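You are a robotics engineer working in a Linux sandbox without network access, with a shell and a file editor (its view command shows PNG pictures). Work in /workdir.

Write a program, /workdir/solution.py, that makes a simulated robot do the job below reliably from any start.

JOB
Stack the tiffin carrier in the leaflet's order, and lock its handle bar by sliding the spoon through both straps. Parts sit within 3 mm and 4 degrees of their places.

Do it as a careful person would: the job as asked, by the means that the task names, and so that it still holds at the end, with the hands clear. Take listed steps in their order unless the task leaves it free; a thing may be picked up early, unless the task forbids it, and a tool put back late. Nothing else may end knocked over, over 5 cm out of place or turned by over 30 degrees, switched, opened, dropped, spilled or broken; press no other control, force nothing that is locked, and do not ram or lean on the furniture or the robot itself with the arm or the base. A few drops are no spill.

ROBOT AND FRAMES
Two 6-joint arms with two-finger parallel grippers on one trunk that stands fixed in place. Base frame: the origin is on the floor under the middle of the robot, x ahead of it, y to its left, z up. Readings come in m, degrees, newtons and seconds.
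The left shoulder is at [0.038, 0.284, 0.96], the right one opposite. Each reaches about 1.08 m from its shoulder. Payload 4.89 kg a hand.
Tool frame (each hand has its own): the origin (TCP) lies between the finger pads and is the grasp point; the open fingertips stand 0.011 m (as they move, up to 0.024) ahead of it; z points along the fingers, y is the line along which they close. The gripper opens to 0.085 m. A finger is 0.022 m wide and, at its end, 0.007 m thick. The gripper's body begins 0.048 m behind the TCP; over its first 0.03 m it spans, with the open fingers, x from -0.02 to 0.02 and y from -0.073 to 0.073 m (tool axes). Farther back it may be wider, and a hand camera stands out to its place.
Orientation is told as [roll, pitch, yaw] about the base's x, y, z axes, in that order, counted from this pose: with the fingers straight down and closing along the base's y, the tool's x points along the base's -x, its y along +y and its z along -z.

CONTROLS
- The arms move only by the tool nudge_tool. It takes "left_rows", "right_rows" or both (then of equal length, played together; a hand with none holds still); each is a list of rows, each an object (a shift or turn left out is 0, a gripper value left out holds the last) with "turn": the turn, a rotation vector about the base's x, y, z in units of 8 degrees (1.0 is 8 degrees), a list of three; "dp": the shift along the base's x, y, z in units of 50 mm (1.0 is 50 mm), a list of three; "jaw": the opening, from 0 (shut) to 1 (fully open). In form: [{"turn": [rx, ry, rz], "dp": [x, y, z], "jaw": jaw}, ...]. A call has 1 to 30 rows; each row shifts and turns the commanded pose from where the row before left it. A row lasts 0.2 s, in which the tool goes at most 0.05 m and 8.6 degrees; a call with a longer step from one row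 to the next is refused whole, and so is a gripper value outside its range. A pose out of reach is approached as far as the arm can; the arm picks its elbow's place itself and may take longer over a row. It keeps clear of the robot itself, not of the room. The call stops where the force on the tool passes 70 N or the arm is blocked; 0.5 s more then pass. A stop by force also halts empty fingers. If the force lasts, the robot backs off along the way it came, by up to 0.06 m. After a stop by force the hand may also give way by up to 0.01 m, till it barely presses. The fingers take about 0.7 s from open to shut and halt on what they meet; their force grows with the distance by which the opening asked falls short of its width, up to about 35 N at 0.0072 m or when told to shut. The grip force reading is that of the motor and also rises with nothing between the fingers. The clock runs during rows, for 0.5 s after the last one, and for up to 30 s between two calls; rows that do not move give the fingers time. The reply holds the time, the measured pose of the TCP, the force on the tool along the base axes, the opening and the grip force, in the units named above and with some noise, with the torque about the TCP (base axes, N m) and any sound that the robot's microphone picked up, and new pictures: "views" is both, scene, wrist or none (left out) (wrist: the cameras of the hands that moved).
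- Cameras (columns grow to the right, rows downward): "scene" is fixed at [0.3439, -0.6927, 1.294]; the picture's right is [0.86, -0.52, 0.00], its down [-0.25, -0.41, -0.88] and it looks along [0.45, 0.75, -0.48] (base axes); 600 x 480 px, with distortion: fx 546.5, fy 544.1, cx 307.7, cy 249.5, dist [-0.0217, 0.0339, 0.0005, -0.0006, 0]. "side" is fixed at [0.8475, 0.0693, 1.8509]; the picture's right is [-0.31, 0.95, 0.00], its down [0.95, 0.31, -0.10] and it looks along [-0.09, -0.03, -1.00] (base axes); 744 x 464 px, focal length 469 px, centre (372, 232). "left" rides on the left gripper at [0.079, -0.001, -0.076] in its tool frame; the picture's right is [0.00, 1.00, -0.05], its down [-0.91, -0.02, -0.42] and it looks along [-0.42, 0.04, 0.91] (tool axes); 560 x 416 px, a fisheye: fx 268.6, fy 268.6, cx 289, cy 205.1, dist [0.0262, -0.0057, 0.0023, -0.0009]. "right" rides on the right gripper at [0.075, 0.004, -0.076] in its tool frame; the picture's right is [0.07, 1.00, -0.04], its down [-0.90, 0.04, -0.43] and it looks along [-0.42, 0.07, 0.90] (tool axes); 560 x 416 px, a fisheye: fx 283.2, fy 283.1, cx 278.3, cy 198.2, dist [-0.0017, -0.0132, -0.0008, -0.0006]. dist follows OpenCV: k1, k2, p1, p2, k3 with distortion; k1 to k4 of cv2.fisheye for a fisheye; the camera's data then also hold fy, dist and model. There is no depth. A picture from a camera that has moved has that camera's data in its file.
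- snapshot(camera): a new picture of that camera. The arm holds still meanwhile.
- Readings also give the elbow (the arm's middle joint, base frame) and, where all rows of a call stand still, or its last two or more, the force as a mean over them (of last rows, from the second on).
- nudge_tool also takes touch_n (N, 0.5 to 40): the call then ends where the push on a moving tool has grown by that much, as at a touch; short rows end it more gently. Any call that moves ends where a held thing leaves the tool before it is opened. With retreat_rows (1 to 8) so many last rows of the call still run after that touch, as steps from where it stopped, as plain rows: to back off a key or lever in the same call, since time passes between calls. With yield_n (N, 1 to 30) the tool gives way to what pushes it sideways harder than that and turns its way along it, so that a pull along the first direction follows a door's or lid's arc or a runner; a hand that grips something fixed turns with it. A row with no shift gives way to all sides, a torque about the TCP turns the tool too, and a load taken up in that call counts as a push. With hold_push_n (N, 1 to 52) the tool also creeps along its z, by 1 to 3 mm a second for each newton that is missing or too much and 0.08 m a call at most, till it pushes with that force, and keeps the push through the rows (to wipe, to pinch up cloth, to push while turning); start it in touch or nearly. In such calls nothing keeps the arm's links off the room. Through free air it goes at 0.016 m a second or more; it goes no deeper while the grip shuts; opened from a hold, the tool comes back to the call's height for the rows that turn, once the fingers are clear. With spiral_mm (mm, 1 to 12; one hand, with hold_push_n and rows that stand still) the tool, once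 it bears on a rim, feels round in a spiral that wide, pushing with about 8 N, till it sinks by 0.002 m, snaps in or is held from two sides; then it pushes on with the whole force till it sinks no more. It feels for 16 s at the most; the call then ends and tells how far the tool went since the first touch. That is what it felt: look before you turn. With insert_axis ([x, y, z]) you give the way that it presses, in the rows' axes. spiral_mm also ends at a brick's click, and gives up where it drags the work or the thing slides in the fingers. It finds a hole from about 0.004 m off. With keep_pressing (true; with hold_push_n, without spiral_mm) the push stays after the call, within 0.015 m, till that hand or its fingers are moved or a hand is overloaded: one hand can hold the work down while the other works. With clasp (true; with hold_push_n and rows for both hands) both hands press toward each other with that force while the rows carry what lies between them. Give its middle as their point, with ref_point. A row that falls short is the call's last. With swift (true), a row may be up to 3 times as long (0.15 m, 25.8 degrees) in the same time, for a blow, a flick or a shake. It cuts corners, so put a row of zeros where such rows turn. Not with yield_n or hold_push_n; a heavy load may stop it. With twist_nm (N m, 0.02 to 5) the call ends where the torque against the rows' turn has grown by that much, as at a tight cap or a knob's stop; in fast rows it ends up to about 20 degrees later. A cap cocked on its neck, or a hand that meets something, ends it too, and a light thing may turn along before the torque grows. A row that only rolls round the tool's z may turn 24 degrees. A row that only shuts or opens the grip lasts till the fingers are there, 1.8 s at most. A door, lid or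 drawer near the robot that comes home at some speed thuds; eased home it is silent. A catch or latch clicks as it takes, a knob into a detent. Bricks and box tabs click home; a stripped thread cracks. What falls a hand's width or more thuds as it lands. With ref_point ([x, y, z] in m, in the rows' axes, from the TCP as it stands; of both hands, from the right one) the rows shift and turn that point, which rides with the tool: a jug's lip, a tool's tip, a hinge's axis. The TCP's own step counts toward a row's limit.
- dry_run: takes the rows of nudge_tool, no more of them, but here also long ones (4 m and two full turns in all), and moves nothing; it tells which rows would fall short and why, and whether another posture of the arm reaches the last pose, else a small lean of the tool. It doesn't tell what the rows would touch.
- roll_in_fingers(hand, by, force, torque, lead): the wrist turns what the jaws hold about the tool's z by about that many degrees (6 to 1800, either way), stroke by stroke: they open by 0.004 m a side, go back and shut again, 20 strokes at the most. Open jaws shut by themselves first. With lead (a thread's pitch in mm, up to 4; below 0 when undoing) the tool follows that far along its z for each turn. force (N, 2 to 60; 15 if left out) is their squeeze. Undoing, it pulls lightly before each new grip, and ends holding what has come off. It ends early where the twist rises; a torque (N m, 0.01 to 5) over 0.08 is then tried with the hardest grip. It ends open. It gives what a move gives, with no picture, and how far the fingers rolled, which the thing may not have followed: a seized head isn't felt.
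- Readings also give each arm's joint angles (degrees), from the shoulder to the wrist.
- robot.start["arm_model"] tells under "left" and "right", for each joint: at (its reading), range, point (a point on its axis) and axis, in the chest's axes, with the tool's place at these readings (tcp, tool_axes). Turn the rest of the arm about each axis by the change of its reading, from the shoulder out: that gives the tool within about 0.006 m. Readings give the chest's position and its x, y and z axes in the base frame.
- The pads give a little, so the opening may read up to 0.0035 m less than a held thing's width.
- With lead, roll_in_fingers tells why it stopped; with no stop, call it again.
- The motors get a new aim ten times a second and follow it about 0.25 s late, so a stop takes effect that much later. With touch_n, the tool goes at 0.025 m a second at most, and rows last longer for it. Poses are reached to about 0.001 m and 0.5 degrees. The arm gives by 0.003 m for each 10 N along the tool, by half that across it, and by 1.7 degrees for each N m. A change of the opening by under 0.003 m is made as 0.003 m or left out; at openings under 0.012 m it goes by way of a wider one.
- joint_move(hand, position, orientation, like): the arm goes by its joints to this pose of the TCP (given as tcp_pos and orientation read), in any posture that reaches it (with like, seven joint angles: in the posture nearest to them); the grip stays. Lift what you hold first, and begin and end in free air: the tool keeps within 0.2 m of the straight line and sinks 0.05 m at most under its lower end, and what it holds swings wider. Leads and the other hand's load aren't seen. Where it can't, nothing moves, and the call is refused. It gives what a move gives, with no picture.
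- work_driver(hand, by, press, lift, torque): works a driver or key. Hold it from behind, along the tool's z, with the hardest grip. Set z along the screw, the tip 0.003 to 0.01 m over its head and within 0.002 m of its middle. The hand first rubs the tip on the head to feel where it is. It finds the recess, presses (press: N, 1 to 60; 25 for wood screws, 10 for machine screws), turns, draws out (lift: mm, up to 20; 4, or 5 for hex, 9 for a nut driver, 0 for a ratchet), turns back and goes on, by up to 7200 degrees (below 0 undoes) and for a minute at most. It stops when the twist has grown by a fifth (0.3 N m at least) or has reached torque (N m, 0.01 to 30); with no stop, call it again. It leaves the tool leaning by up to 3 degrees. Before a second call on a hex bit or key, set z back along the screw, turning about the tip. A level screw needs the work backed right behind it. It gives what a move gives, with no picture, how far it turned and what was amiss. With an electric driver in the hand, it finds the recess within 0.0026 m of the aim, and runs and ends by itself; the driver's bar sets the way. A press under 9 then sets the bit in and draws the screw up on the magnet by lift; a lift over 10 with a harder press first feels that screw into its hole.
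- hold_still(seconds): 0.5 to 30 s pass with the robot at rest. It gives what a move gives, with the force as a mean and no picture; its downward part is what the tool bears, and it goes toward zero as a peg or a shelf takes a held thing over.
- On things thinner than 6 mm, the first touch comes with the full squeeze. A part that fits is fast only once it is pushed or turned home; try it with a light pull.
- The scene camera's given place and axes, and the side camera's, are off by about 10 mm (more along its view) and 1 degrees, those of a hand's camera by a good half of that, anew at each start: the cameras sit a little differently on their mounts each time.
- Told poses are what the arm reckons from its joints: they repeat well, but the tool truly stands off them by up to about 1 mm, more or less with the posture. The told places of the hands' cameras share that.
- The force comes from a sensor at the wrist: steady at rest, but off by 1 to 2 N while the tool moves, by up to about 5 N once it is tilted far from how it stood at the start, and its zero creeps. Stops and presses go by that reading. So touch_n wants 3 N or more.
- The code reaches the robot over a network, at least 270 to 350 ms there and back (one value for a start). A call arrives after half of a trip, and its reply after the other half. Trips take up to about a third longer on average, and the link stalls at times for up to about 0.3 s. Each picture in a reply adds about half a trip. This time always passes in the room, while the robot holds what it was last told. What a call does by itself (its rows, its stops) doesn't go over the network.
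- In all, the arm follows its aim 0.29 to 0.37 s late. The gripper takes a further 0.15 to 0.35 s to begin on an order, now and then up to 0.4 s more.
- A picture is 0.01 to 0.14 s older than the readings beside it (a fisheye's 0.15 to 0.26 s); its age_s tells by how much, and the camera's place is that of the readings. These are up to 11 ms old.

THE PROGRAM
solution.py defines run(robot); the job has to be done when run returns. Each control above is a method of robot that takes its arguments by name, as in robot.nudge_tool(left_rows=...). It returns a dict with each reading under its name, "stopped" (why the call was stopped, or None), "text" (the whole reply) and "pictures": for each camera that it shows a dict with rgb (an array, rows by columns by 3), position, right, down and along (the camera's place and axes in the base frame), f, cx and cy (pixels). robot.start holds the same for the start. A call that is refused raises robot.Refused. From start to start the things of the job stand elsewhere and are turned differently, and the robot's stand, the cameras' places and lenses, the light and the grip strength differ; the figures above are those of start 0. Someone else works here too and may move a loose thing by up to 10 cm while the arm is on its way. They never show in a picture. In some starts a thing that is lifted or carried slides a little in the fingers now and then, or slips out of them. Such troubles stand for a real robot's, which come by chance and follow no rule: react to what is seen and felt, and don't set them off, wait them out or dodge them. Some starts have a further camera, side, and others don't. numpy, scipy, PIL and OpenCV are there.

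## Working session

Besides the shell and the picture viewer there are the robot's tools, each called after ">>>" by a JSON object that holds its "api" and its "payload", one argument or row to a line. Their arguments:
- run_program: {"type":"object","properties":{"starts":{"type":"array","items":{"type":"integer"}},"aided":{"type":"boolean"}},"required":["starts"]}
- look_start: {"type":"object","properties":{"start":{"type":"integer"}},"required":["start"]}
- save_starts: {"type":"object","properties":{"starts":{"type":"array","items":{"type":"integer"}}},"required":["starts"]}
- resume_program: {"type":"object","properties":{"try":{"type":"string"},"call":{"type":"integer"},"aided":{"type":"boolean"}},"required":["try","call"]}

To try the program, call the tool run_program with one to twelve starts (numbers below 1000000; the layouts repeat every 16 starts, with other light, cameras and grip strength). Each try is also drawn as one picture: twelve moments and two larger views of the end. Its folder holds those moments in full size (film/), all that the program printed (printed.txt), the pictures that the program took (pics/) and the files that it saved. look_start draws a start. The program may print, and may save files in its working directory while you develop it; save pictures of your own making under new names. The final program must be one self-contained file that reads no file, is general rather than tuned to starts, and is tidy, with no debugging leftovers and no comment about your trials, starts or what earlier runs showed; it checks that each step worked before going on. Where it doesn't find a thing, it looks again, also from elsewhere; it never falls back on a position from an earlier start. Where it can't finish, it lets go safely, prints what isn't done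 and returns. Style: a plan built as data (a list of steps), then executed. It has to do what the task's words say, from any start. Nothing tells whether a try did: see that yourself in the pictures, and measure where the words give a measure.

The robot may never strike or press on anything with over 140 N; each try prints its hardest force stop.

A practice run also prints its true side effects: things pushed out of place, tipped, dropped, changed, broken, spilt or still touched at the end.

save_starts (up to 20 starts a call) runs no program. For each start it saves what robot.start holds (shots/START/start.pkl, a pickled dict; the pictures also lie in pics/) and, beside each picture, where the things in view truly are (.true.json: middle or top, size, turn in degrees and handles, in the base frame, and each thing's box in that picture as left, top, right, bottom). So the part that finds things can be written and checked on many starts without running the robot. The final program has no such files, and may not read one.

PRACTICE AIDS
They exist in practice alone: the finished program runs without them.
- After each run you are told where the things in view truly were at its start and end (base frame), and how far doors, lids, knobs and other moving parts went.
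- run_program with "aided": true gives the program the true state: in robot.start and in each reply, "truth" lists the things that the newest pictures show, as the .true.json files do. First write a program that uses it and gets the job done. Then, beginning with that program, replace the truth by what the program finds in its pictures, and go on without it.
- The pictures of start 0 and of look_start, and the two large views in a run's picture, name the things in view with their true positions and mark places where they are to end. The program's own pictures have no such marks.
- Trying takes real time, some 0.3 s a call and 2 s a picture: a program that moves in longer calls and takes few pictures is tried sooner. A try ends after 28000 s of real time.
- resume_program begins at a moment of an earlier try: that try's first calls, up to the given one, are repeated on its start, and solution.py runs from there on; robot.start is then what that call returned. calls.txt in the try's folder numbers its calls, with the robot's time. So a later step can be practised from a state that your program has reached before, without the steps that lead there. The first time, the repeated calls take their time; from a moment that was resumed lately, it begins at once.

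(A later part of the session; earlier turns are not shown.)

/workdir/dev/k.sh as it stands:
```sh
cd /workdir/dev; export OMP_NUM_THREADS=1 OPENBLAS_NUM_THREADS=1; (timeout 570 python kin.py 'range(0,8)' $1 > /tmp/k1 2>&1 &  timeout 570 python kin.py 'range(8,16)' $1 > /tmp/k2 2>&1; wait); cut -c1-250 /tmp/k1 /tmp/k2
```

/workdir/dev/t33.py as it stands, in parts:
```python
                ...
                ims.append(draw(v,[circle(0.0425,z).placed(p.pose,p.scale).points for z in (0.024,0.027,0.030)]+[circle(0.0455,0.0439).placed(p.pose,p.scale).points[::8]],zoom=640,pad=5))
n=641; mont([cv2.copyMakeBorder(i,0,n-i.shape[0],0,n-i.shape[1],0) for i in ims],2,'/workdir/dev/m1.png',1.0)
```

```bash
cd /workdir/dev && sh k.sh '[5]' | grep -c -v -E "FAIL|REACH"; grep -h -E "FAIL|REACH|Error" /tmp/k1 /tmp/k2 | cut -c1-250
```

```text
16
```

```bash
cd /workdir/dev && FLIP=1 sh k.sh | grep -c -v -E "FAIL|REACH"; grep -h -E "FAIL|REACH|Error" /tmp/k1 /tmp/k2 | cut -c1-250; cd /workdir; diff <(cat src_035/*.py) <(cat src/*.py); cat src/*.py | awk 'length>120' | wc -l
```

```text
20
1129a1130,1138
>     def above(self, arm, goal, gap):
>         """The highest pose, up to just over the straps, from which the tool can come straight down to a goal."""
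>         distances = self.gauge(arm, gap, now=True)
>         wanted = np.minimum(distances(arm.through(goal))[0] - 0.0015, self.MARGIN)
>         wanted[-1] = 0.003
>         over_straps = self.scene.table + STRAP_TOP * self.scene.scale + 0.04
>         poses = map(goal.at_height, np.arange(over_straps, goal.p[2] + 0.01, -0.02))
>         return next((pose for pose in poses if (distances(arm.through(pose, goal)) >= wanted).all()), goal)
> 
1242c1251,1254
<         if arm.load:
---
>         """An empty hand comes down among the things from above, feeling its way, since they may have been moved."""
>         if not self.planner:
>             arm.move(goal, gap=gap)
>         elif arm.load:
1244,1245d1255
<         elif self.planner:
<             arm.follow(self.planner.route(arm, goal, gap), gap=gap)
1247c1257,1261
<             arm.move(goal, gap=gap)
---
>             above = self.planner.above(arm, goal, gap)
>             arm.follow(self.planner.route(arm, above, gap), gap=gap)
>             if above is not goal and arm.move(goal, step=0.005, touch=12.0):
>                 arm.move(above, step=0.01)
>                 raise Trouble(f"the {arm.hand} hand met something on its way down")
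0
```

```bash
cd /workdir; grep -h -v -E "^[0-9]+ \[" /tmp/k1 /tmp/k2 | cut -c1-200; cat src/*.py > solution.py; rm -rf src_039; cp -r src src_039; python -c "import ast;ast.parse(open('solution.py').read())" && wc -l solution.py
```

```text
/workdir/src/d_arm.py:127: UserWarning: Gimbal lock detected. Setting third angle to zero since it is not possible to uniquely determine all angles.
  stopped, rows = self.play(rows[:30], **options), rows[30:]
/workdir/src/d_arm.py:164: UserWarning: Gimbal lock detected. Setting third angle to zero since it is not possible to uniquely determine all angles.
  self.play([{"jaw": float(np.clip(gap / FULL_GAP, 0, 1))}])
1824 solution.py
```

>>> {"api": "run_program", "payload": {
  "starts": [3008,3009,3010,3011,3013,3014,3016,3018,3019,3020,3022,3023]
}}

```text
start 3008: the program ran to its end; ended at 1000 s after 398 calls; force stops 0; side effects: none; picture: runs/039_start3008/film.png
truly, at the start (base frame, m): tiffin carrier frame middle [0.748, 0.074, 0.842], turned 179.0 degrees; tomato rice tier middle [0.641, 0.178, 0.766], turned -81.0 degrees; divider plate middle [0.877, 0.23, 0.75], turned -90.0 degrees; lemon rice tier middle [0.741, -0.207, 0.766], turned -96.0 degrees; divider plate middle [0.844, 0.38, 0.75], turned -149.0 degrees; green beans tier middle [0.673, -0.095, 0.766], turned -20.0 degrees; divider plate middle [0.887, 0.057, 0.75], turned 178.0 degrees; curd rice tier middle [0.628, 0.368, 0.766], turned 33.0 degrees; tiffin carrier lid middle [0.913, -0.072, 0.756], turned 101.0 degrees; handle bar middle [0.726, 0.354, 0.762], turned 93.0 degrees; locking spoon middle [0.857, -0.336, 0.767], turned -153.0 degrees
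truly, at the end (base frame, m): tiffin carrier frame middle [0.75, 0.069, 0.842], turned -90.0 degrees; tomato rice tier middle [0.749, 0.069, 0.769], turned -143.0 degrees; divider plate middle [0.75, 0.069, 0.825], turned -119.0 degrees; lemon rice tier middle [0.75, 0.069, 0.806], turned 8.0 degrees; divider plate middle [0.749, 0.068, 0.862], turned 152.0 degrees; green beans tier middle [0.75, 0.069, 0.844], turned 39.0 degrees; divider plate middle [0.75, 0.069, 0.788], turned 164.0 degrees; curd rice tier middle [0.75, 0.069, 0.881], turned -26.0 degrees; tiffin carrier lid middle [0.75, 0.07, 0.908], turned 176.0 degrees; handle bar middle [0.75, 0.069, 0.937], turned 90.0 degrees; locking spoon middle [0.751, 0.054, 0.924], turned -90.0 degrees
Could not stack the first tier: the tier slipped out of the fingers.
Could not stack the first tier: the tier is not where it was.
The tiffin carrier is stacked and locked.

start 3009: the program ran to its end; ended at 1131 s after 494 calls; force stops 0; side effects: none; picture: runs/039_start3009/film.png
truly, at the start (base frame, m): tiffin carrier frame middle [0.821, 0.096, 0.847], turned -94.0 degrees; tomato rice tier middle [0.702, -0.045, 0.77], turned 3.0 degrees; divider plate middle [0.849, 0.237, 0.753], turned -101.0 degrees; lemon rice tier middle [0.664, 0.314, 0.77], turned -165.0 degrees; divider plate middle [0.89, 0.359, 0.753], turned -164.0 degrees; green beans tier middle [0.664, 0.086, 0.77], turned -130.0 degrees; divider plate middle [0.839, -0.051, 0.753], turned -12.0 degrees; curd rice tier middle [0.634, -0.214, 0.77], turned 42.0 degrees; tiffin carrier lid middle [0.837, -0.198, 0.76], turned -91.0 degrees; handle bar middle [0.847, 0.509, 0.765], turned 171.0 degrees; locking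 spoon middle [0.819, -0.322, 0.772], turned 157.0 degrees
truly, at the end (base frame, m): tiffin carrier frame middle [0.758, 0.051, 0.847], turned -90.0 degrees; tomato rice tier middle [0.758, 0.051, 0.773], turned 47.0 degrees; divider plate middle [0.758, 0.05, 0.829], turned -132.0 degrees; lemon rice tier middle [0.758, 0.05, 0.811], turned 163.0 degrees; divider plate middle [0.758, 0.051, 0.867], turned 137.0 degrees; green beans tier middle [0.759, 0.051, 0.848], turned 170.0 degrees; divider plate middle [0.758, 0.051, 0.792], turned 19.0 degrees; curd rice tier middle [0.758, 0.052, 0.886], turned 87.0 degrees; tiffin carrier lid middle [0.758, 0.052, 0.913], turned -30.0 degrees; handle bar middle [0.759, 0.051, 0.943], turned 90.0 degrees; locking spoon middle [0.759, 0.037, 0.93], turned -91.0 degrees
Could not stack the second tier: the tier is not where it was.
Could not slide the spoon through both straps: the spoon does not find the slot.
The tiffin carrier is stacked and locked.

start 3010: the program ran to its end; ended at 899 s after 376 calls; force stops 0; side effects: none; picture: runs/039_start3010/film.png
truly, at the start (base frame, m): tiffin carrier frame middle [0.85, 0.128, 0.839], turned 164.0 degrees; tomato rice tier middle [0.706, -0.027, 0.762], turned 14.0 degrees; divider plate middle [0.828, 0.265, 0.745], turned -161.0 degrees; lemon rice tier middle [0.639, 0.339, 0.762], turned -111.0 degrees; divider plate middle [0.815, 0.38, 0.745], turned -70.0 degrees; green beans tier middle [0.649, 0.164, 0.762], turned 25.0 degrees; divider plate middle [0.877, -0.063, 0.745], turned 179.0 degrees; curd rice tier middle [0.671, -0.165, 0.762], turned 90.0 degrees; tiffin carrier lid middle [0.929, -0.164, 0.752], turned 161.0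 degrees; handle bar middle [0.748, 0.465, 0.757], turned -156.0 degrees; locking spoon middle [0.9, -0.31, 0.762], turned -151.0 degrees; wooden spoon rest middle [0.901, -0.305, 0.751], turned -163.0 degrees
truly, at the end (base frame, m): tiffin carrier frame middle [0.741, 0.089, 0.839], turned 91.0 degrees; tomato rice tier middle [0.742, 0.089, 0.765], turned 27.0 degrees; divider plate middle [0.742, 0.089, 0.784], turned -176.0 degrees; lemon rice tier middle [0.742, 0.088, 0.803], turned 173.0 degrees; divider plate middle [0.741, 0.089, 0.86], turned -130.0 degrees; green beans tier middle [0.742, 0.09, 0.841], turned -34.0 degrees; divider plate middle [0.741, 0.089, 0.822], turned -119.0 degrees; curd rice tier middle [0.741, 0.09, 0.879], turned 138.0 degrees; tiffin carrier lid middle [0.741, 0.09, 0.906], turned -137.0 degrees; handle bar middle [0.742, 0.09, 0.936], turned 91.0 degrees; locking spoon middle [0.742, 0.074, 0.922], turned -88.0 degrees
Could not put on the lid: the lid slipped out of the fingers.
The tiffin carrier is stacked and locked.

start 3011: the program ran to its end; ended at 964 s after 408 calls; force stops 0; side effects: none; picture: runs/039_start3011/film.png
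truly, at the start (base frame, m): tiffin carrier frame middle [0.717, 0.094, 0.843], turned -90.0 degrees; tomato rice tier middle [0.743, 0.423, 0.767], turned -148.0 degrees; divider plate middle [0.885, 0.267, 0.75], turned 17.0 degrees; lemon rice tier middle [0.733, -0.126, 0.767], turned 172.0 degrees; divider plate middle [0.915, 0.385, 0.75], turned -86.0 degrees; green beans tier middle [0.695, 0.298, 0.767], turned 107.0 degrees; divider plate middle [0.887, -0.101, 0.75], turned -86.0 degrees; curd rice tier middle [0.878, 0.069, 0.767], turned 168.0 degrees; tiffin carrier lid middle [0.971, -0.228, 0.757], turned -99.0 degrees; handle bar middle [1.022, 0.508, 0.762], turned -60.0 degrees; locking spoon middle [0.812, -0.333, 0.767], turned 150.0 degrees; wooden spoon rest middle [0.815, -0.336, 0.756], turned 135.0 degrees
truly, at the end (base frame, m): tiffin carrier frame middle [0.717, 0.094, 0.843], turned -90.0 degrees; tomato rice tier middle [0.717, 0.094, 0.77], turned 106.0 degrees; divider plate middle [0.717, 0.094, 0.788], turned -13.0 degrees; lemon rice tier middle [0.718, 0.095, 0.807], turned -128.0 degrees; divider plate middle [0.717, 0.093, 0.864], turned -147.0 degrees; green beans tier middle [0.718, 0.093, 0.845], turned 28.0 degrees; divider plate middle [0.717, 0.094, 0.826], turned -55.0 degrees; curd rice tier middle [0.718, 0.094, 0.883], turned 45.0 degrees; tiffin carrier lid middle [0.718, 0.095, 0.911], turned -39.0 degrees; handle bar middle [0.718, 0.094, 0.94], turned -91.0 degrees; locking spoon middle [0.718, 0.08, 0.926], turned -90.0 degrees
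Could not stack the fourth tier: the tier slipped out of the fingers.
Could not put the handle bar over the straps: the handle bar slipped out of the fingers.
The tiffin carrier is stacked and locked.

start 3013: the program ran to its end; ended at 939 s after 382 calls; force stops 0; side effects: none; picture: runs/039_start3013/film.png
truly, at the start (base frame, m): tiffin carrier frame middle [0.91, 0.048, 0.834], turned 166.0 degrees; tomato rice tier middle [0.661, -0.235, 0.755], turned -93.0 degrees; divider plate middle [0.879, 0.236, 0.737], turned -92.0 degrees; lemon rice tier middle [0.691, -0.119, 0.755], turned -75.0 degrees; divider plate middle [0.798, 0.404, 0.737], turned -93.0 degrees; green beans tier middle [0.716, 0.227, 0.755], turned 46.0 degrees; divider plate middle [0.894, -0.107, 0.737], turned -102.0 degrees; curd rice tier middle [0.766, 0.093, 0.755], turned 43.0 degrees; tiffin carrier lid middle [0.915, -0.272, 0.744], turned -104.0 degrees; handle bar middle [0.912, 0.553, 0.75], turned 138.0 degrees; locking spoon middle [0.792, -0.386, 0.756], turned -161.0 degrees; wooden spoon rest middle [0.793, -0.386, 0.743], turned -161.0 degrees
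truly, at the end (base frame, m): tiffin carrier frame middle [0.778, -0.038, 0.834], turned 89.0 degrees; tomato rice tier middle [0.779, -0.039, 0.758], turned -52.0 degrees; divider plate middle [0.779, -0.039, 0.816], turned -123.0 degrees; lemon rice tier middle [0.779, -0.038, 0.797], turned -19.0 degrees; divider plate middle [0.779, -0.039, 0.855], turned -154.0 degrees; green beans tier middle [0.779, -0.038, 0.836], turned -30.0 degrees; divider plate middle [0.779, -0.038, 0.777], turned -72.0 degrees; curd rice tier middle [0.779, -0.038, 0.875], turned 57.0 degrees; tiffin carrier lid middle [0.778, -0.038, 0.903], turned -45.0 degrees; handle bar middle [0.779, -0.038, 0.934], turned 89.0 degrees; locking spoon middle [0.779, -0.055, 0.92], turned -91.0 degrees
Could not slide the spoon through both straps: too little of the spoon stands out of the fingers.
The tiffin carrier is stacked and locked.

start 3014: the program ran to its end; ended at 828 s after 339 calls; force stops 0; side effects: none; picture: runs/039_start3014/film.png
truly, at the start (base frame, m): tiffin carrier frame middle [0.915, 0.117, 0.842], turned 174.0 degrees; tomato rice tier middle [0.805, -0.029, 0.765], turned -135.0 degrees; divider plate middle [0.721, 0.289, 0.748], turned -86.0 degrees; lemon rice tier middle [0.661, 0.113, 0.765], turned 87.0 degrees; divider plate middle [0.89, 0.346, 0.748], turned -122.0 degrees; green beans tier middle [0.821, -0.428, 0.765], turned 48.0 degrees; divider plate middle [0.927, -0.082, 0.748], turned -107.0 degrees; curd rice tier middle [0.651, 0.469, 0.765], turned -22.0 degrees; tiffin carrier lid middle [0.907, -0.199, 0.755], turned 118.0 degrees; handle bar middle [0.883, 0.463, 0.76], turned -2.0 degrees; locking spoon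 middle [0.725, -0.246, 0.764], turned -148.0 degrees; wooden spoon rest middle [0.732, -0.243, 0.753], turned -166.0 degrees
truly, at the end (base frame, m): tiffin carrier frame middle [0.7, -0.108, 0.842], turned 90.0 degrees; tomato rice tier middle [0.699, -0.109, 0.768], turned -45.0 degrees; divider plate middle [0.7, -0.109, 0.824], turned -117.0 degrees; lemon rice tier middle [0.7, -0.108, 0.806], turned 27.0 degrees; divider plate middle [0.7, -0.109, 0.862], turned 178.0 degrees; green beans tier middle [0.7, -0.108, 0.843], turned 138.0 degrees; divider plate middle [0.7, -0.109, 0.787], turned -62.0 degrees; curd rice tier middle [0.701, -0.109, 0.881], turned -97.0 degrees; tiffin carrier lid middle [0.701, -0.108, 0.908], turned 179.0 degrees; handle bar middle [0.7, -0.109, 0.938], turned -90.0 degrees; locking spoon middle [0.7, -0.124, 0.925], turned -89.0 degrees; wooden spoon rest middle [0.735, -0.248, 0.753], turned -166.0 degrees
The tiffin carrier is stacked and locked.

start 3016: the program ran to its end; ended at 799 s after 340 calls; force stops 0; side effects: none; picture: runs/039_start3016/film.png
truly, at the start (base frame, m): tiffin carrier frame middle [0.803, 0.132, 0.85], turned -100.0 degrees; tomato rice tier middle [0.699, -0.191, 0.772], turned -144.0 degrees; divider plate middle [0.934, 0.306, 0.755], turned 18.0 degrees; lemon rice tier middle [0.942, 0.104, 0.772], turned 2.0 degrees; divider plate middle [0.952, 0.448, 0.755], turned -72.0 degrees; green beans tier middle [0.69, 0.031, 0.772], turned 156.0 degrees; divider plate middle [0.822, -0.048, 0.755], turned 80.0 degrees; curd rice tier middle [0.771, 0.273, 0.772], turned -106.0 degrees; tiffin carrier lid middle [0.982, -0.157, 0.762], turned 169.0 degrees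; handle bar middle [0.748, 0.423, 0.767], turned 39.0 degrees; locking spoon middle [0.882, -0.31, 0.773], turned -175.0 degrees
truly, at the end (base frame, m): tiffin carrier frame middle [0.749, 0.07, 0.85], turned -90.0 degrees; tomato rice tier middle [0.749, 0.07, 0.775], turned -99.0 degrees; divider plate middle [0.749, 0.069, 0.833], turned -29.0 degrees; lemon rice tier middle [0.75, 0.07, 0.814], turned 2.0 degrees; divider plate middle [0.75, 0.069, 0.871], turned -132.0 degrees; green beans tier middle [0.749, 0.07, 0.852], turned 171.0 degrees; divider plate middle [0.749, 0.07, 0.794], turned 112.0 degrees; curd rice tier middle [0.751, 0.069, 0.89], turned -166.0 degrees; tiffin carrier lid middle [0.75, 0.07, 0.918], turned -116.0 degrees; handle bar middle [0.75, 0.069, 0.948], turned -90.0 degrees; locking spoon middle [0.751, 0.055, 0.935], turned -90.0 degrees
The tiffin carrier is stacked and locked.

start 3018: the program ran to its end; ended at 888 s after 363 calls; force stops 0; side effects: none; picture: runs/039_start3018/film.png
truly, at the start (base frame, m): tiffin carrier frame middle [0.911, 0.044, 0.846], turned -146.0 degrees; tomato rice tier middle [0.699, -0.073, 0.767], turned 4.0 degrees; divider plate middle [0.857, 0.223, 0.749], turned -80.0 degrees; lemon rice tier middle [0.652, 0.253, 0.767], turned 176.0 degrees; divider plate middle [0.877, 0.415, 0.749], turned 175.0 degrees; green beans tier middle [0.684, 0.114, 0.767], turned -171.0 degrees; divider plate middle [0.853, -0.129, 0.749], turned -126.0 degrees; curd rice tier middle [0.685, -0.224, 0.767], turned -87.0 degrees; tiffin carrier lid middle [0.817, -0.279, 0.756], turned 84.0 degrees; handle bar middle [0.757, 0.498, 0.762], turned 91.0 degrees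; locking spoon middle [0.885, -0.363, 0.767], turned -172.0 degrees; wooden spoon rest middle [0.887, -0.362, 0.755], turned -172.0 degrees
truly, at the end (base frame, m): tiffin carrier frame middle [0.789, 0.011, 0.846], turned -88.0 degrees; tomato rice tier middle [0.789, 0.01, 0.769], turned 72.0 degrees; divider plate middle [0.79, 0.01, 0.828], turned -109.0 degrees; lemon rice tier middle [0.79, 0.011, 0.809], turned 102.0 degrees; divider plate middle [0.789, 0.01, 0.867], turned 118.0 degrees; green beans tier middle [0.79, 0.01, 0.848], turned 130.0 degrees; divider plate middle [0.789, 0.011, 0.789], turned -96.0 degrees; curd rice tier middle [0.79, 0.012, 0.887], turned -25.0 degrees; tiffin carrier lid middle [0.79, 0.012, 0.915], turned 146.0 degrees; handle bar middle [0.791, 0.01, 0.945], turned -88.0 degrees; locking spoon middle [0.79, -0.005, 0.932], turned -87.0 degrees
Could not stack the third tier: the tier is not where it was.
The tiffin carrier is stacked and locked.

start 3019: the program ran to its end; ended at 926 s after 367 calls; force stops 0; side effects: none; picture: runs/039_start3019/film.png
truly, at the start (base frame, m): tiffin carrier frame middle [0.853, -0.057, 0.834], turned -23.0 degrees; tomato rice tier middle [0.76, -0.293, 0.757], turned 73.0 degrees; divider plate middle [0.83, 0.213, 0.74], turned 170.0 degrees; lemon rice tier middle [0.684, 0.274, 0.757], turned -47.0 degrees; divider plate middle [0.969, 0.258, 0.74], turned 118.0 degrees; green beans tier middle [0.679, 0.126, 0.757], turned -163.0 degrees; divider plate middle [0.911, -0.219, 0.74], turned 81.0 degrees; curd rice tier middle [0.693, -0.055, 0.757], turned -87.0 degrees; tiffin carrier lid middle [0.9, -0.35, 0.747], turned -84.0 degrees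; handle bar middle [0.826, 0.368, 0.752], turned 104.0 degrees; locking spoon middle [0.861, -0.445, 0.756], turned 174.0 degrees; wooden spoon rest middle [0.863, -0.445, 0.745], turned 174.0 degrees
truly, at the end (base frame, m): tiffin carrier frame middle [0.799, 0.002, 0.834], turned -90.0 degrees; tomato rice tier middle [0.8, 0.002, 0.76], turned 147.0 degrees; divider plate middle [0.8, 0.001, 0.778], turned 139.0 degrees; lemon rice tier middle [0.801, 0.002, 0.798], turned -122.0 degrees; divider plate middle [0.8, 0.002, 0.855], turned 73.0 degrees; green beans tier middle [0.801, 0.001, 0.836], turned 136.0 degrees; divider plate middle [0.8, 0.002, 0.816], turned 111.0 degrees; curd rice tier middle [0.801, 0.003, 0.874], turned -42.0 degrees; tiffin carrier lid middle [0.8, 0.002, 0.901], turned -8.0 degrees; handle bar middle [0.8, 0.002, 0.931], turned 90.0 degrees; locking spoon middle [0.801, -0.013, 0.918], turned -90.0 degrees
Could not stand the frame within reach: the fingers missed the frame.
The tiffin carrier is stacked and locked.

start 3020: the program ran to its end; ended at 875 s after 361 calls; force stops 0; side effects: none; picture: runs/039_start3020/film.png
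truly, at the start (base frame, m): tiffin carrier frame middle [0.849, -0.073, 0.835], turned -70.0 degrees; tomato rice tier middle [0.736, 0.04, 0.757], turned -19.0 degrees; divider plate middle [0.882, 0.063, 0.74], turned 53.0 degrees; lemon rice tier middle [0.703, -0.218, 0.757], turned 177.0 degrees; divider plate middle [0.919, 0.242, 0.74], turned -50.0 degrees; green beans tier middle [0.765, -0.383, 0.757], turned -13.0 degrees; divider plate middle [0.843, -0.206, 0.74], turned -115.0 degrees; curd rice tier middle [0.765, 0.216, 0.757], turned 67.0 degrees; tiffin carrier lid middle [0.917, -0.376, 0.747], turned -77.0 degrees; handle bar middle [0.737, 0.368, 0.752], turned 134.0 degrees; locking spoon middle [0.796, -0.516, 0.758], turned -158.0 degrees; wooden spoon rest middle [0.802, -0.514, 0.746], turned -175.0 degrees
truly, at the end (base frame, m): tiffin carrier frame middle [0.739, -0.091, 0.835], turned -90.0 degrees; tomato rice tier middle [0.739, -0.09, 0.76], turned -18.0 degrees; divider plate middle [0.739, -0.09, 0.817], turned 37.0 degrees; lemon rice tier middle [0.739, -0.09, 0.798], turned -169.0 degrees; divider plate middle [0.739, -0.092, 0.855], turned -96.0 degrees; green beans tier middle [0.739, -0.091, 0.836], turned 61.0 degrees; divider plate middle [0.739, -0.091, 0.779], turned -85.0 degrees; curd rice tier middle [0.74, -0.091, 0.875], turned 7.0 degrees; tiffin carrier lid middle [0.739, -0.091, 0.902], turned -1.0 degrees; handle bar middle [0.74, -0.09, 0.932], turned 90.0 degrees; locking spoon middle [0.74, -0.107, 0.919], turned -90.0 degrees
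Could not stack the third tier: the tier is not where it was.
The tiffin carrier is stacked and locked.

start 3022: the program ran to its end; ended at 821 s after 348 calls; force stops 0; side effects: none; picture: runs/039_start3022/film.png
truly, at the start (base frame, m): tiffin carrier frame middle [0.736, 0.054, 0.834], turned -2.0 degrees; tomato rice tier middle [0.702, -0.281, 0.758], turned -12.0 degrees; divider plate middle [0.901, 0.194, 0.742], turned -139.0 degrees; lemon rice tier middle [0.668, 0.209, 0.758], turned -85.0 degrees; divider plate middle [0.902, 0.305, 0.742], turned -12.0 degrees; green beans tier middle [0.641, 0.326, 0.758], turned -153.0 degrees; divider plate middle [0.881, 0.004, 0.742], turned 161.0 degrees; curd rice tier middle [0.693, -0.148, 0.758], turned 101.0 degrees; tiffin carrier lid middle [0.847, -0.254, 0.748], turned -100.0 degrees; handle bar middle [0.659, 0.428, 0.754], turned 12.0 degrees; locking spoon middle [0.785, -0.397, 0.759], turned -143.0 degrees; wooden spoon rest middle [0.787, -0.396, 0.747], turned -143.0 degrees
truly, at the end (base frame, m): tiffin carrier frame middle [0.761, 0.059, 0.834], turned 90.0 degrees; tomato rice tier middle [0.762, 0.059, 0.761], turned 33.0 degrees; divider plate middle [0.761, 0.058, 0.817], turned -124.0 degrees; lemon rice tier middle [0.762, 0.059, 0.799], turned -144.0 degrees; divider plate middle [0.761, 0.06, 0.855], turned -57.0 degrees; green beans tier middle [0.761, 0.059, 0.836], turned 132.0 degrees; divider plate middle [0.761, 0.06, 0.78], turned 147.0 degrees; curd rice tier middle [0.761, 0.06, 0.874], turned 146.0 degrees; tiffin carrier lid middle [0.761, 0.06, 0.901], turned -39.0 degrees; handle bar middle [0.762, 0.059, 0.93], turned -89.0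 degrees; locking spoon middle [0.761, 0.045, 0.917], turned -88.0 degrees
The tiffin carrier is stacked and locked.

start 3023: the program ran to its end; ended at 825 s after 339 calls; force stops 0; side effects: none; picture: runs/039_start3023/film.png
truly, at the start (base frame, m): tiffin carrier frame middle [0.854, -0.123, 0.84], turned 42.0 degrees; tomato rice tier middle [0.674, -0.065, 0.762], turned -88.0 degrees; divider plate middle [0.917, 0.073, 0.745], turned -86.0 degrees; lemon rice tier middle [0.676, -0.378, 0.762], turned 146.0 degrees; divider plate middle [0.837, 0.236, 0.745], turned -53.0 degrees; green beans tier middle [0.659, -0.2, 0.762], turned 90.0 degrees; divider plate middle [0.858, -0.256, 0.745], turned -114.0 degrees; curd rice tier middle [0.66, 0.097, 0.762], turned 0.0 degrees; tiffin carrier lid middle [0.867, -0.391, 0.751], turned -165.0 degrees; handle bar middle [0.715, 0.31, 0.757], turned 159.0 degrees; locking spoon middle [0.811, -0.55, 0.763], turned -173.0 degrees; wooden spoon rest middle [0.813, -0.55, 0.751], turned -173.0 degrees
truly, at the end (base frame, m): tiffin carrier frame middle [0.8, 0.0, 0.84], turned 90.0 degrees; tomato rice tier middle [0.8, 0.0, 0.765], turned -29.0 degrees; divider plate middle [0.8, -0.001, 0.784], turned -147.0 degrees; lemon rice tier middle [0.8, 0.0, 0.803], turned -141.0 degrees; divider plate middle [0.8, -0.001, 0.822], turned -83.0 degrees; green beans tier middle [0.8, 0.0, 0.842], turned 149.0 degrees; divider plate middle [0.8, 0.0, 0.861], turned -69.0 degrees; curd rice tier middle [0.8, -0.001, 0.881], turned -45.0 degrees; tiffin carrier lid middle [0.801, 0.0, 0.909], turned -90.0 degrees; handle bar middle [0.801, -0.001, 0.939], turned 90.0 degrees;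 locking spoon middle [0.801, -0.016, 0.925], turned -89.0 degrees
The tiffin carrier is stacked and locked.
```

View /workdir/runs/039_start3009/film.png

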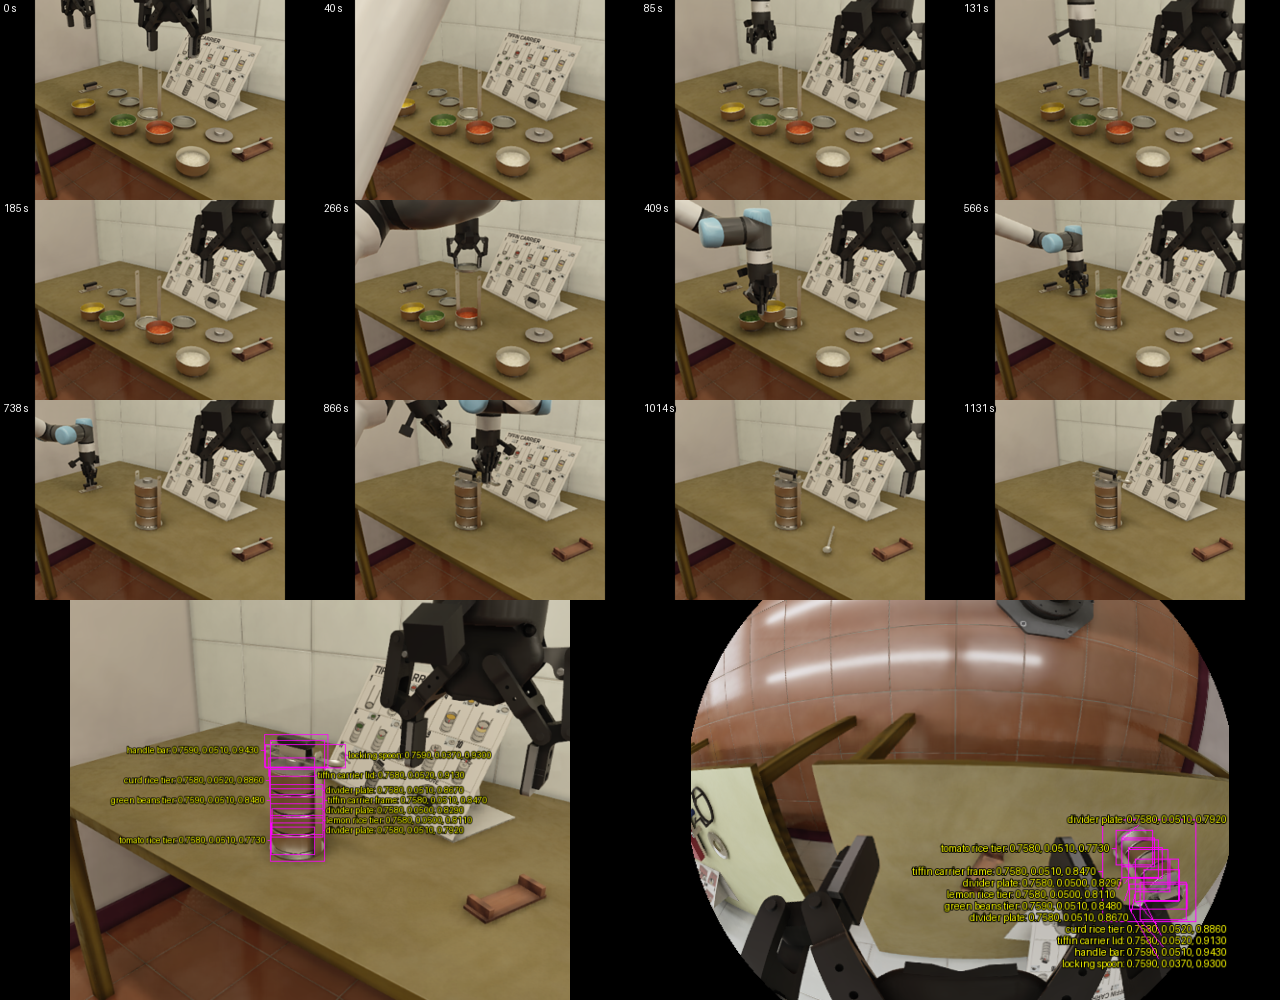

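```bash
cd /workdir; cmp solution.py runs/039_start3009/solution.py && echo "same as tested"; grep -n -i -E "truth|open\(|pickle|imread|imwrite|np\.load" solution.py; grep -n "^import\|^from" solution.py; ls runs/039_start3016/pics | sed -n 9,40p | tr '\n' ' '
```

```text
same as tested
8:import functools
9:import itertools
11:import cv2
12:import numpy as np
13:from scipy import fft, ndimage, optimize
14:from scipy.sparse import csgraph
15:from scipy.spatial.distance import cdist
16:from scipy.spatial.transform import Rotation
001_left.json 001_left.png 002_right.json 002_right.png 007_left.json 007_left.png 009_left.json 009_left.png 012_left.json 012_left.png 014_left.json 014_left.png 017_left.json 017_left.png 019_left.json 019_left.png 023_right.json 023_right.png 026_right.json 026_right.png 028_right.json 028_right.png 031_right.json 031_right.png 034_right.json 034_right.png 036_right.json 036_right.png 043_left.json 043_left.png 048_left.json 048_left.png 
```

```bash
cd /workdir && python - <<'E'
import cv2, glob, numpy as np
ims=[]
for d in sorted(glob.glob('runs/039_start*')):
    im=cv2.imread(sorted(glob.glob(d+'/film/*.png'))[0]); h,w=im.shape[:2]
    im=cv2.resize(im[int(.1*h):int(.72*h),int(.2*w):],(540,335),interpolation=cv2.INTER_CUBIC)
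    cv2.putText(im,d[-4:],(5,20),0,0.6,(0,255,255),2); ims.append(im)
cv2.imwrite('dev/m1.png',np.vstack([np.hstack(ims[i:i+3]) for i in range(0,12,3)]))
E
```

```text
(no output)
```

View /workdir/dev/m1.png

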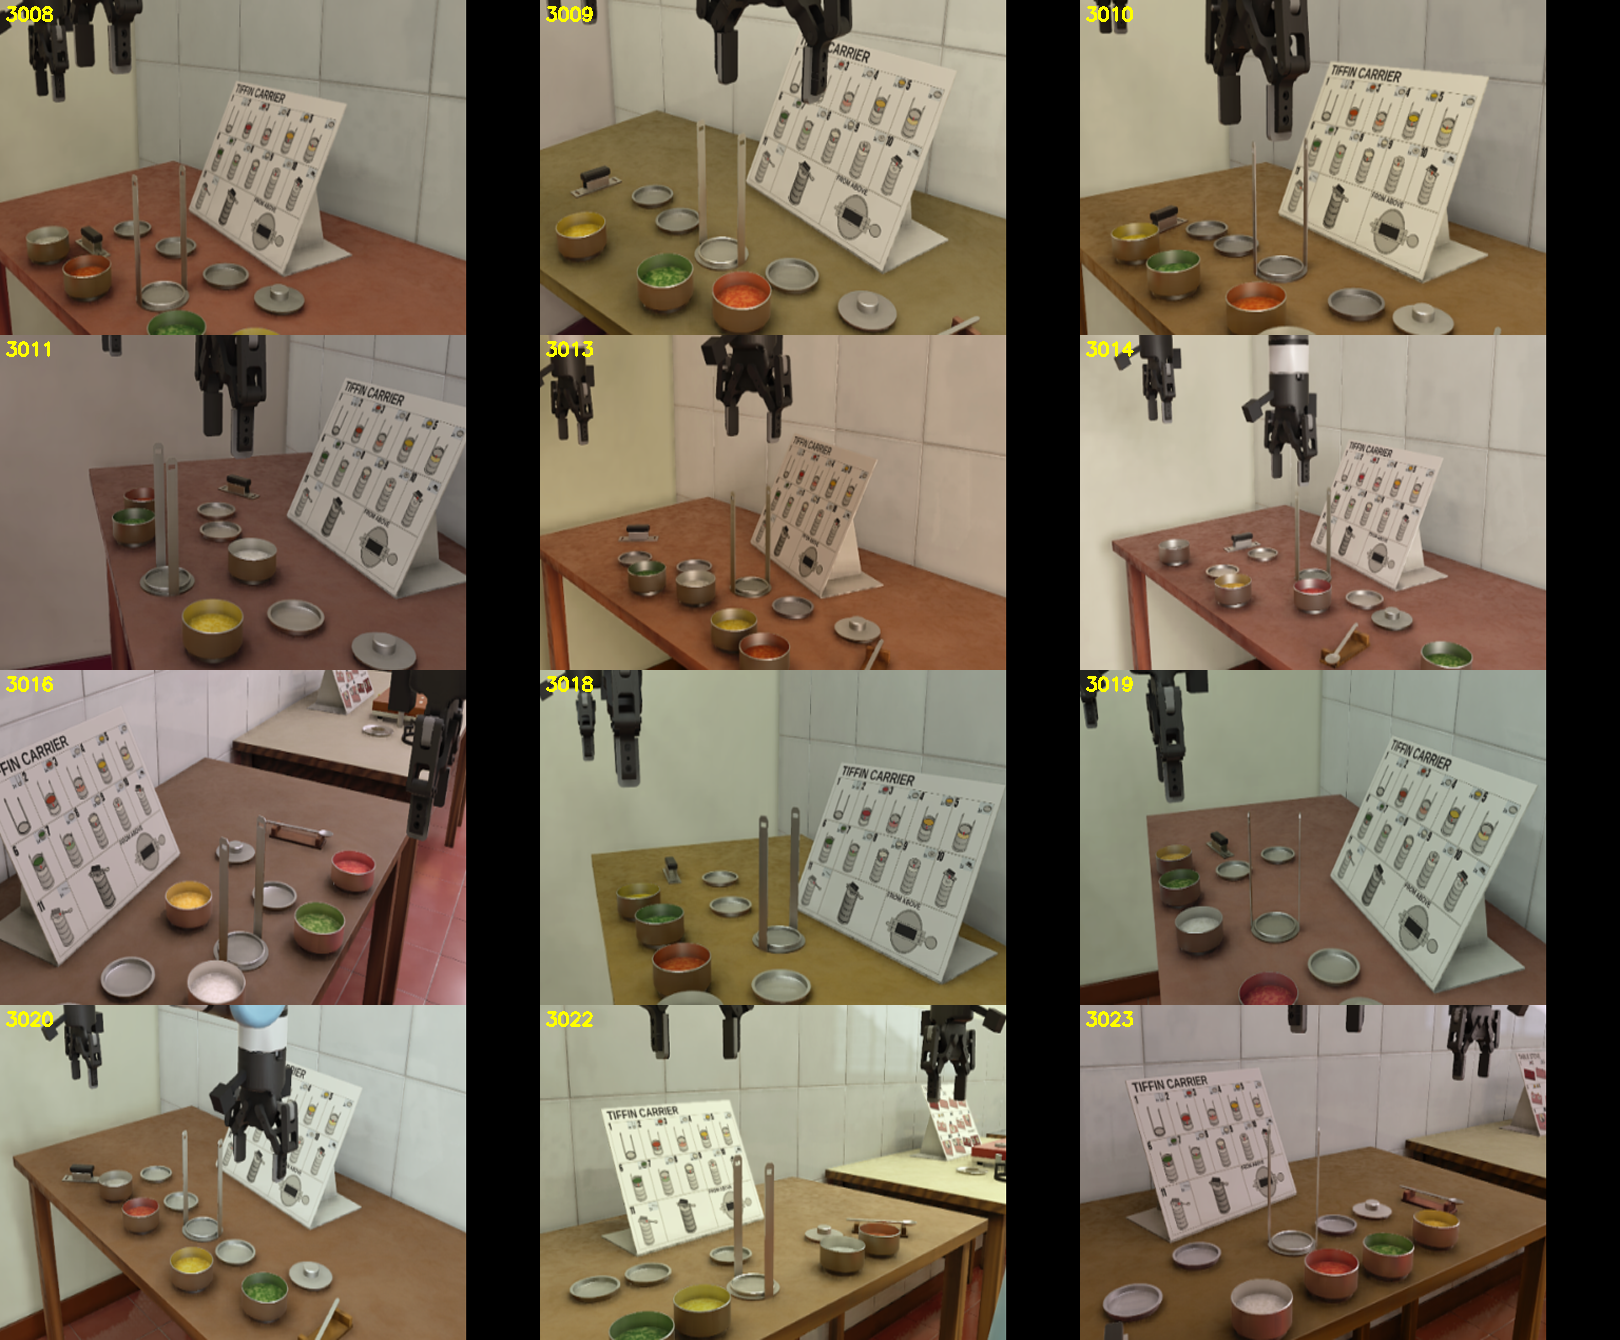

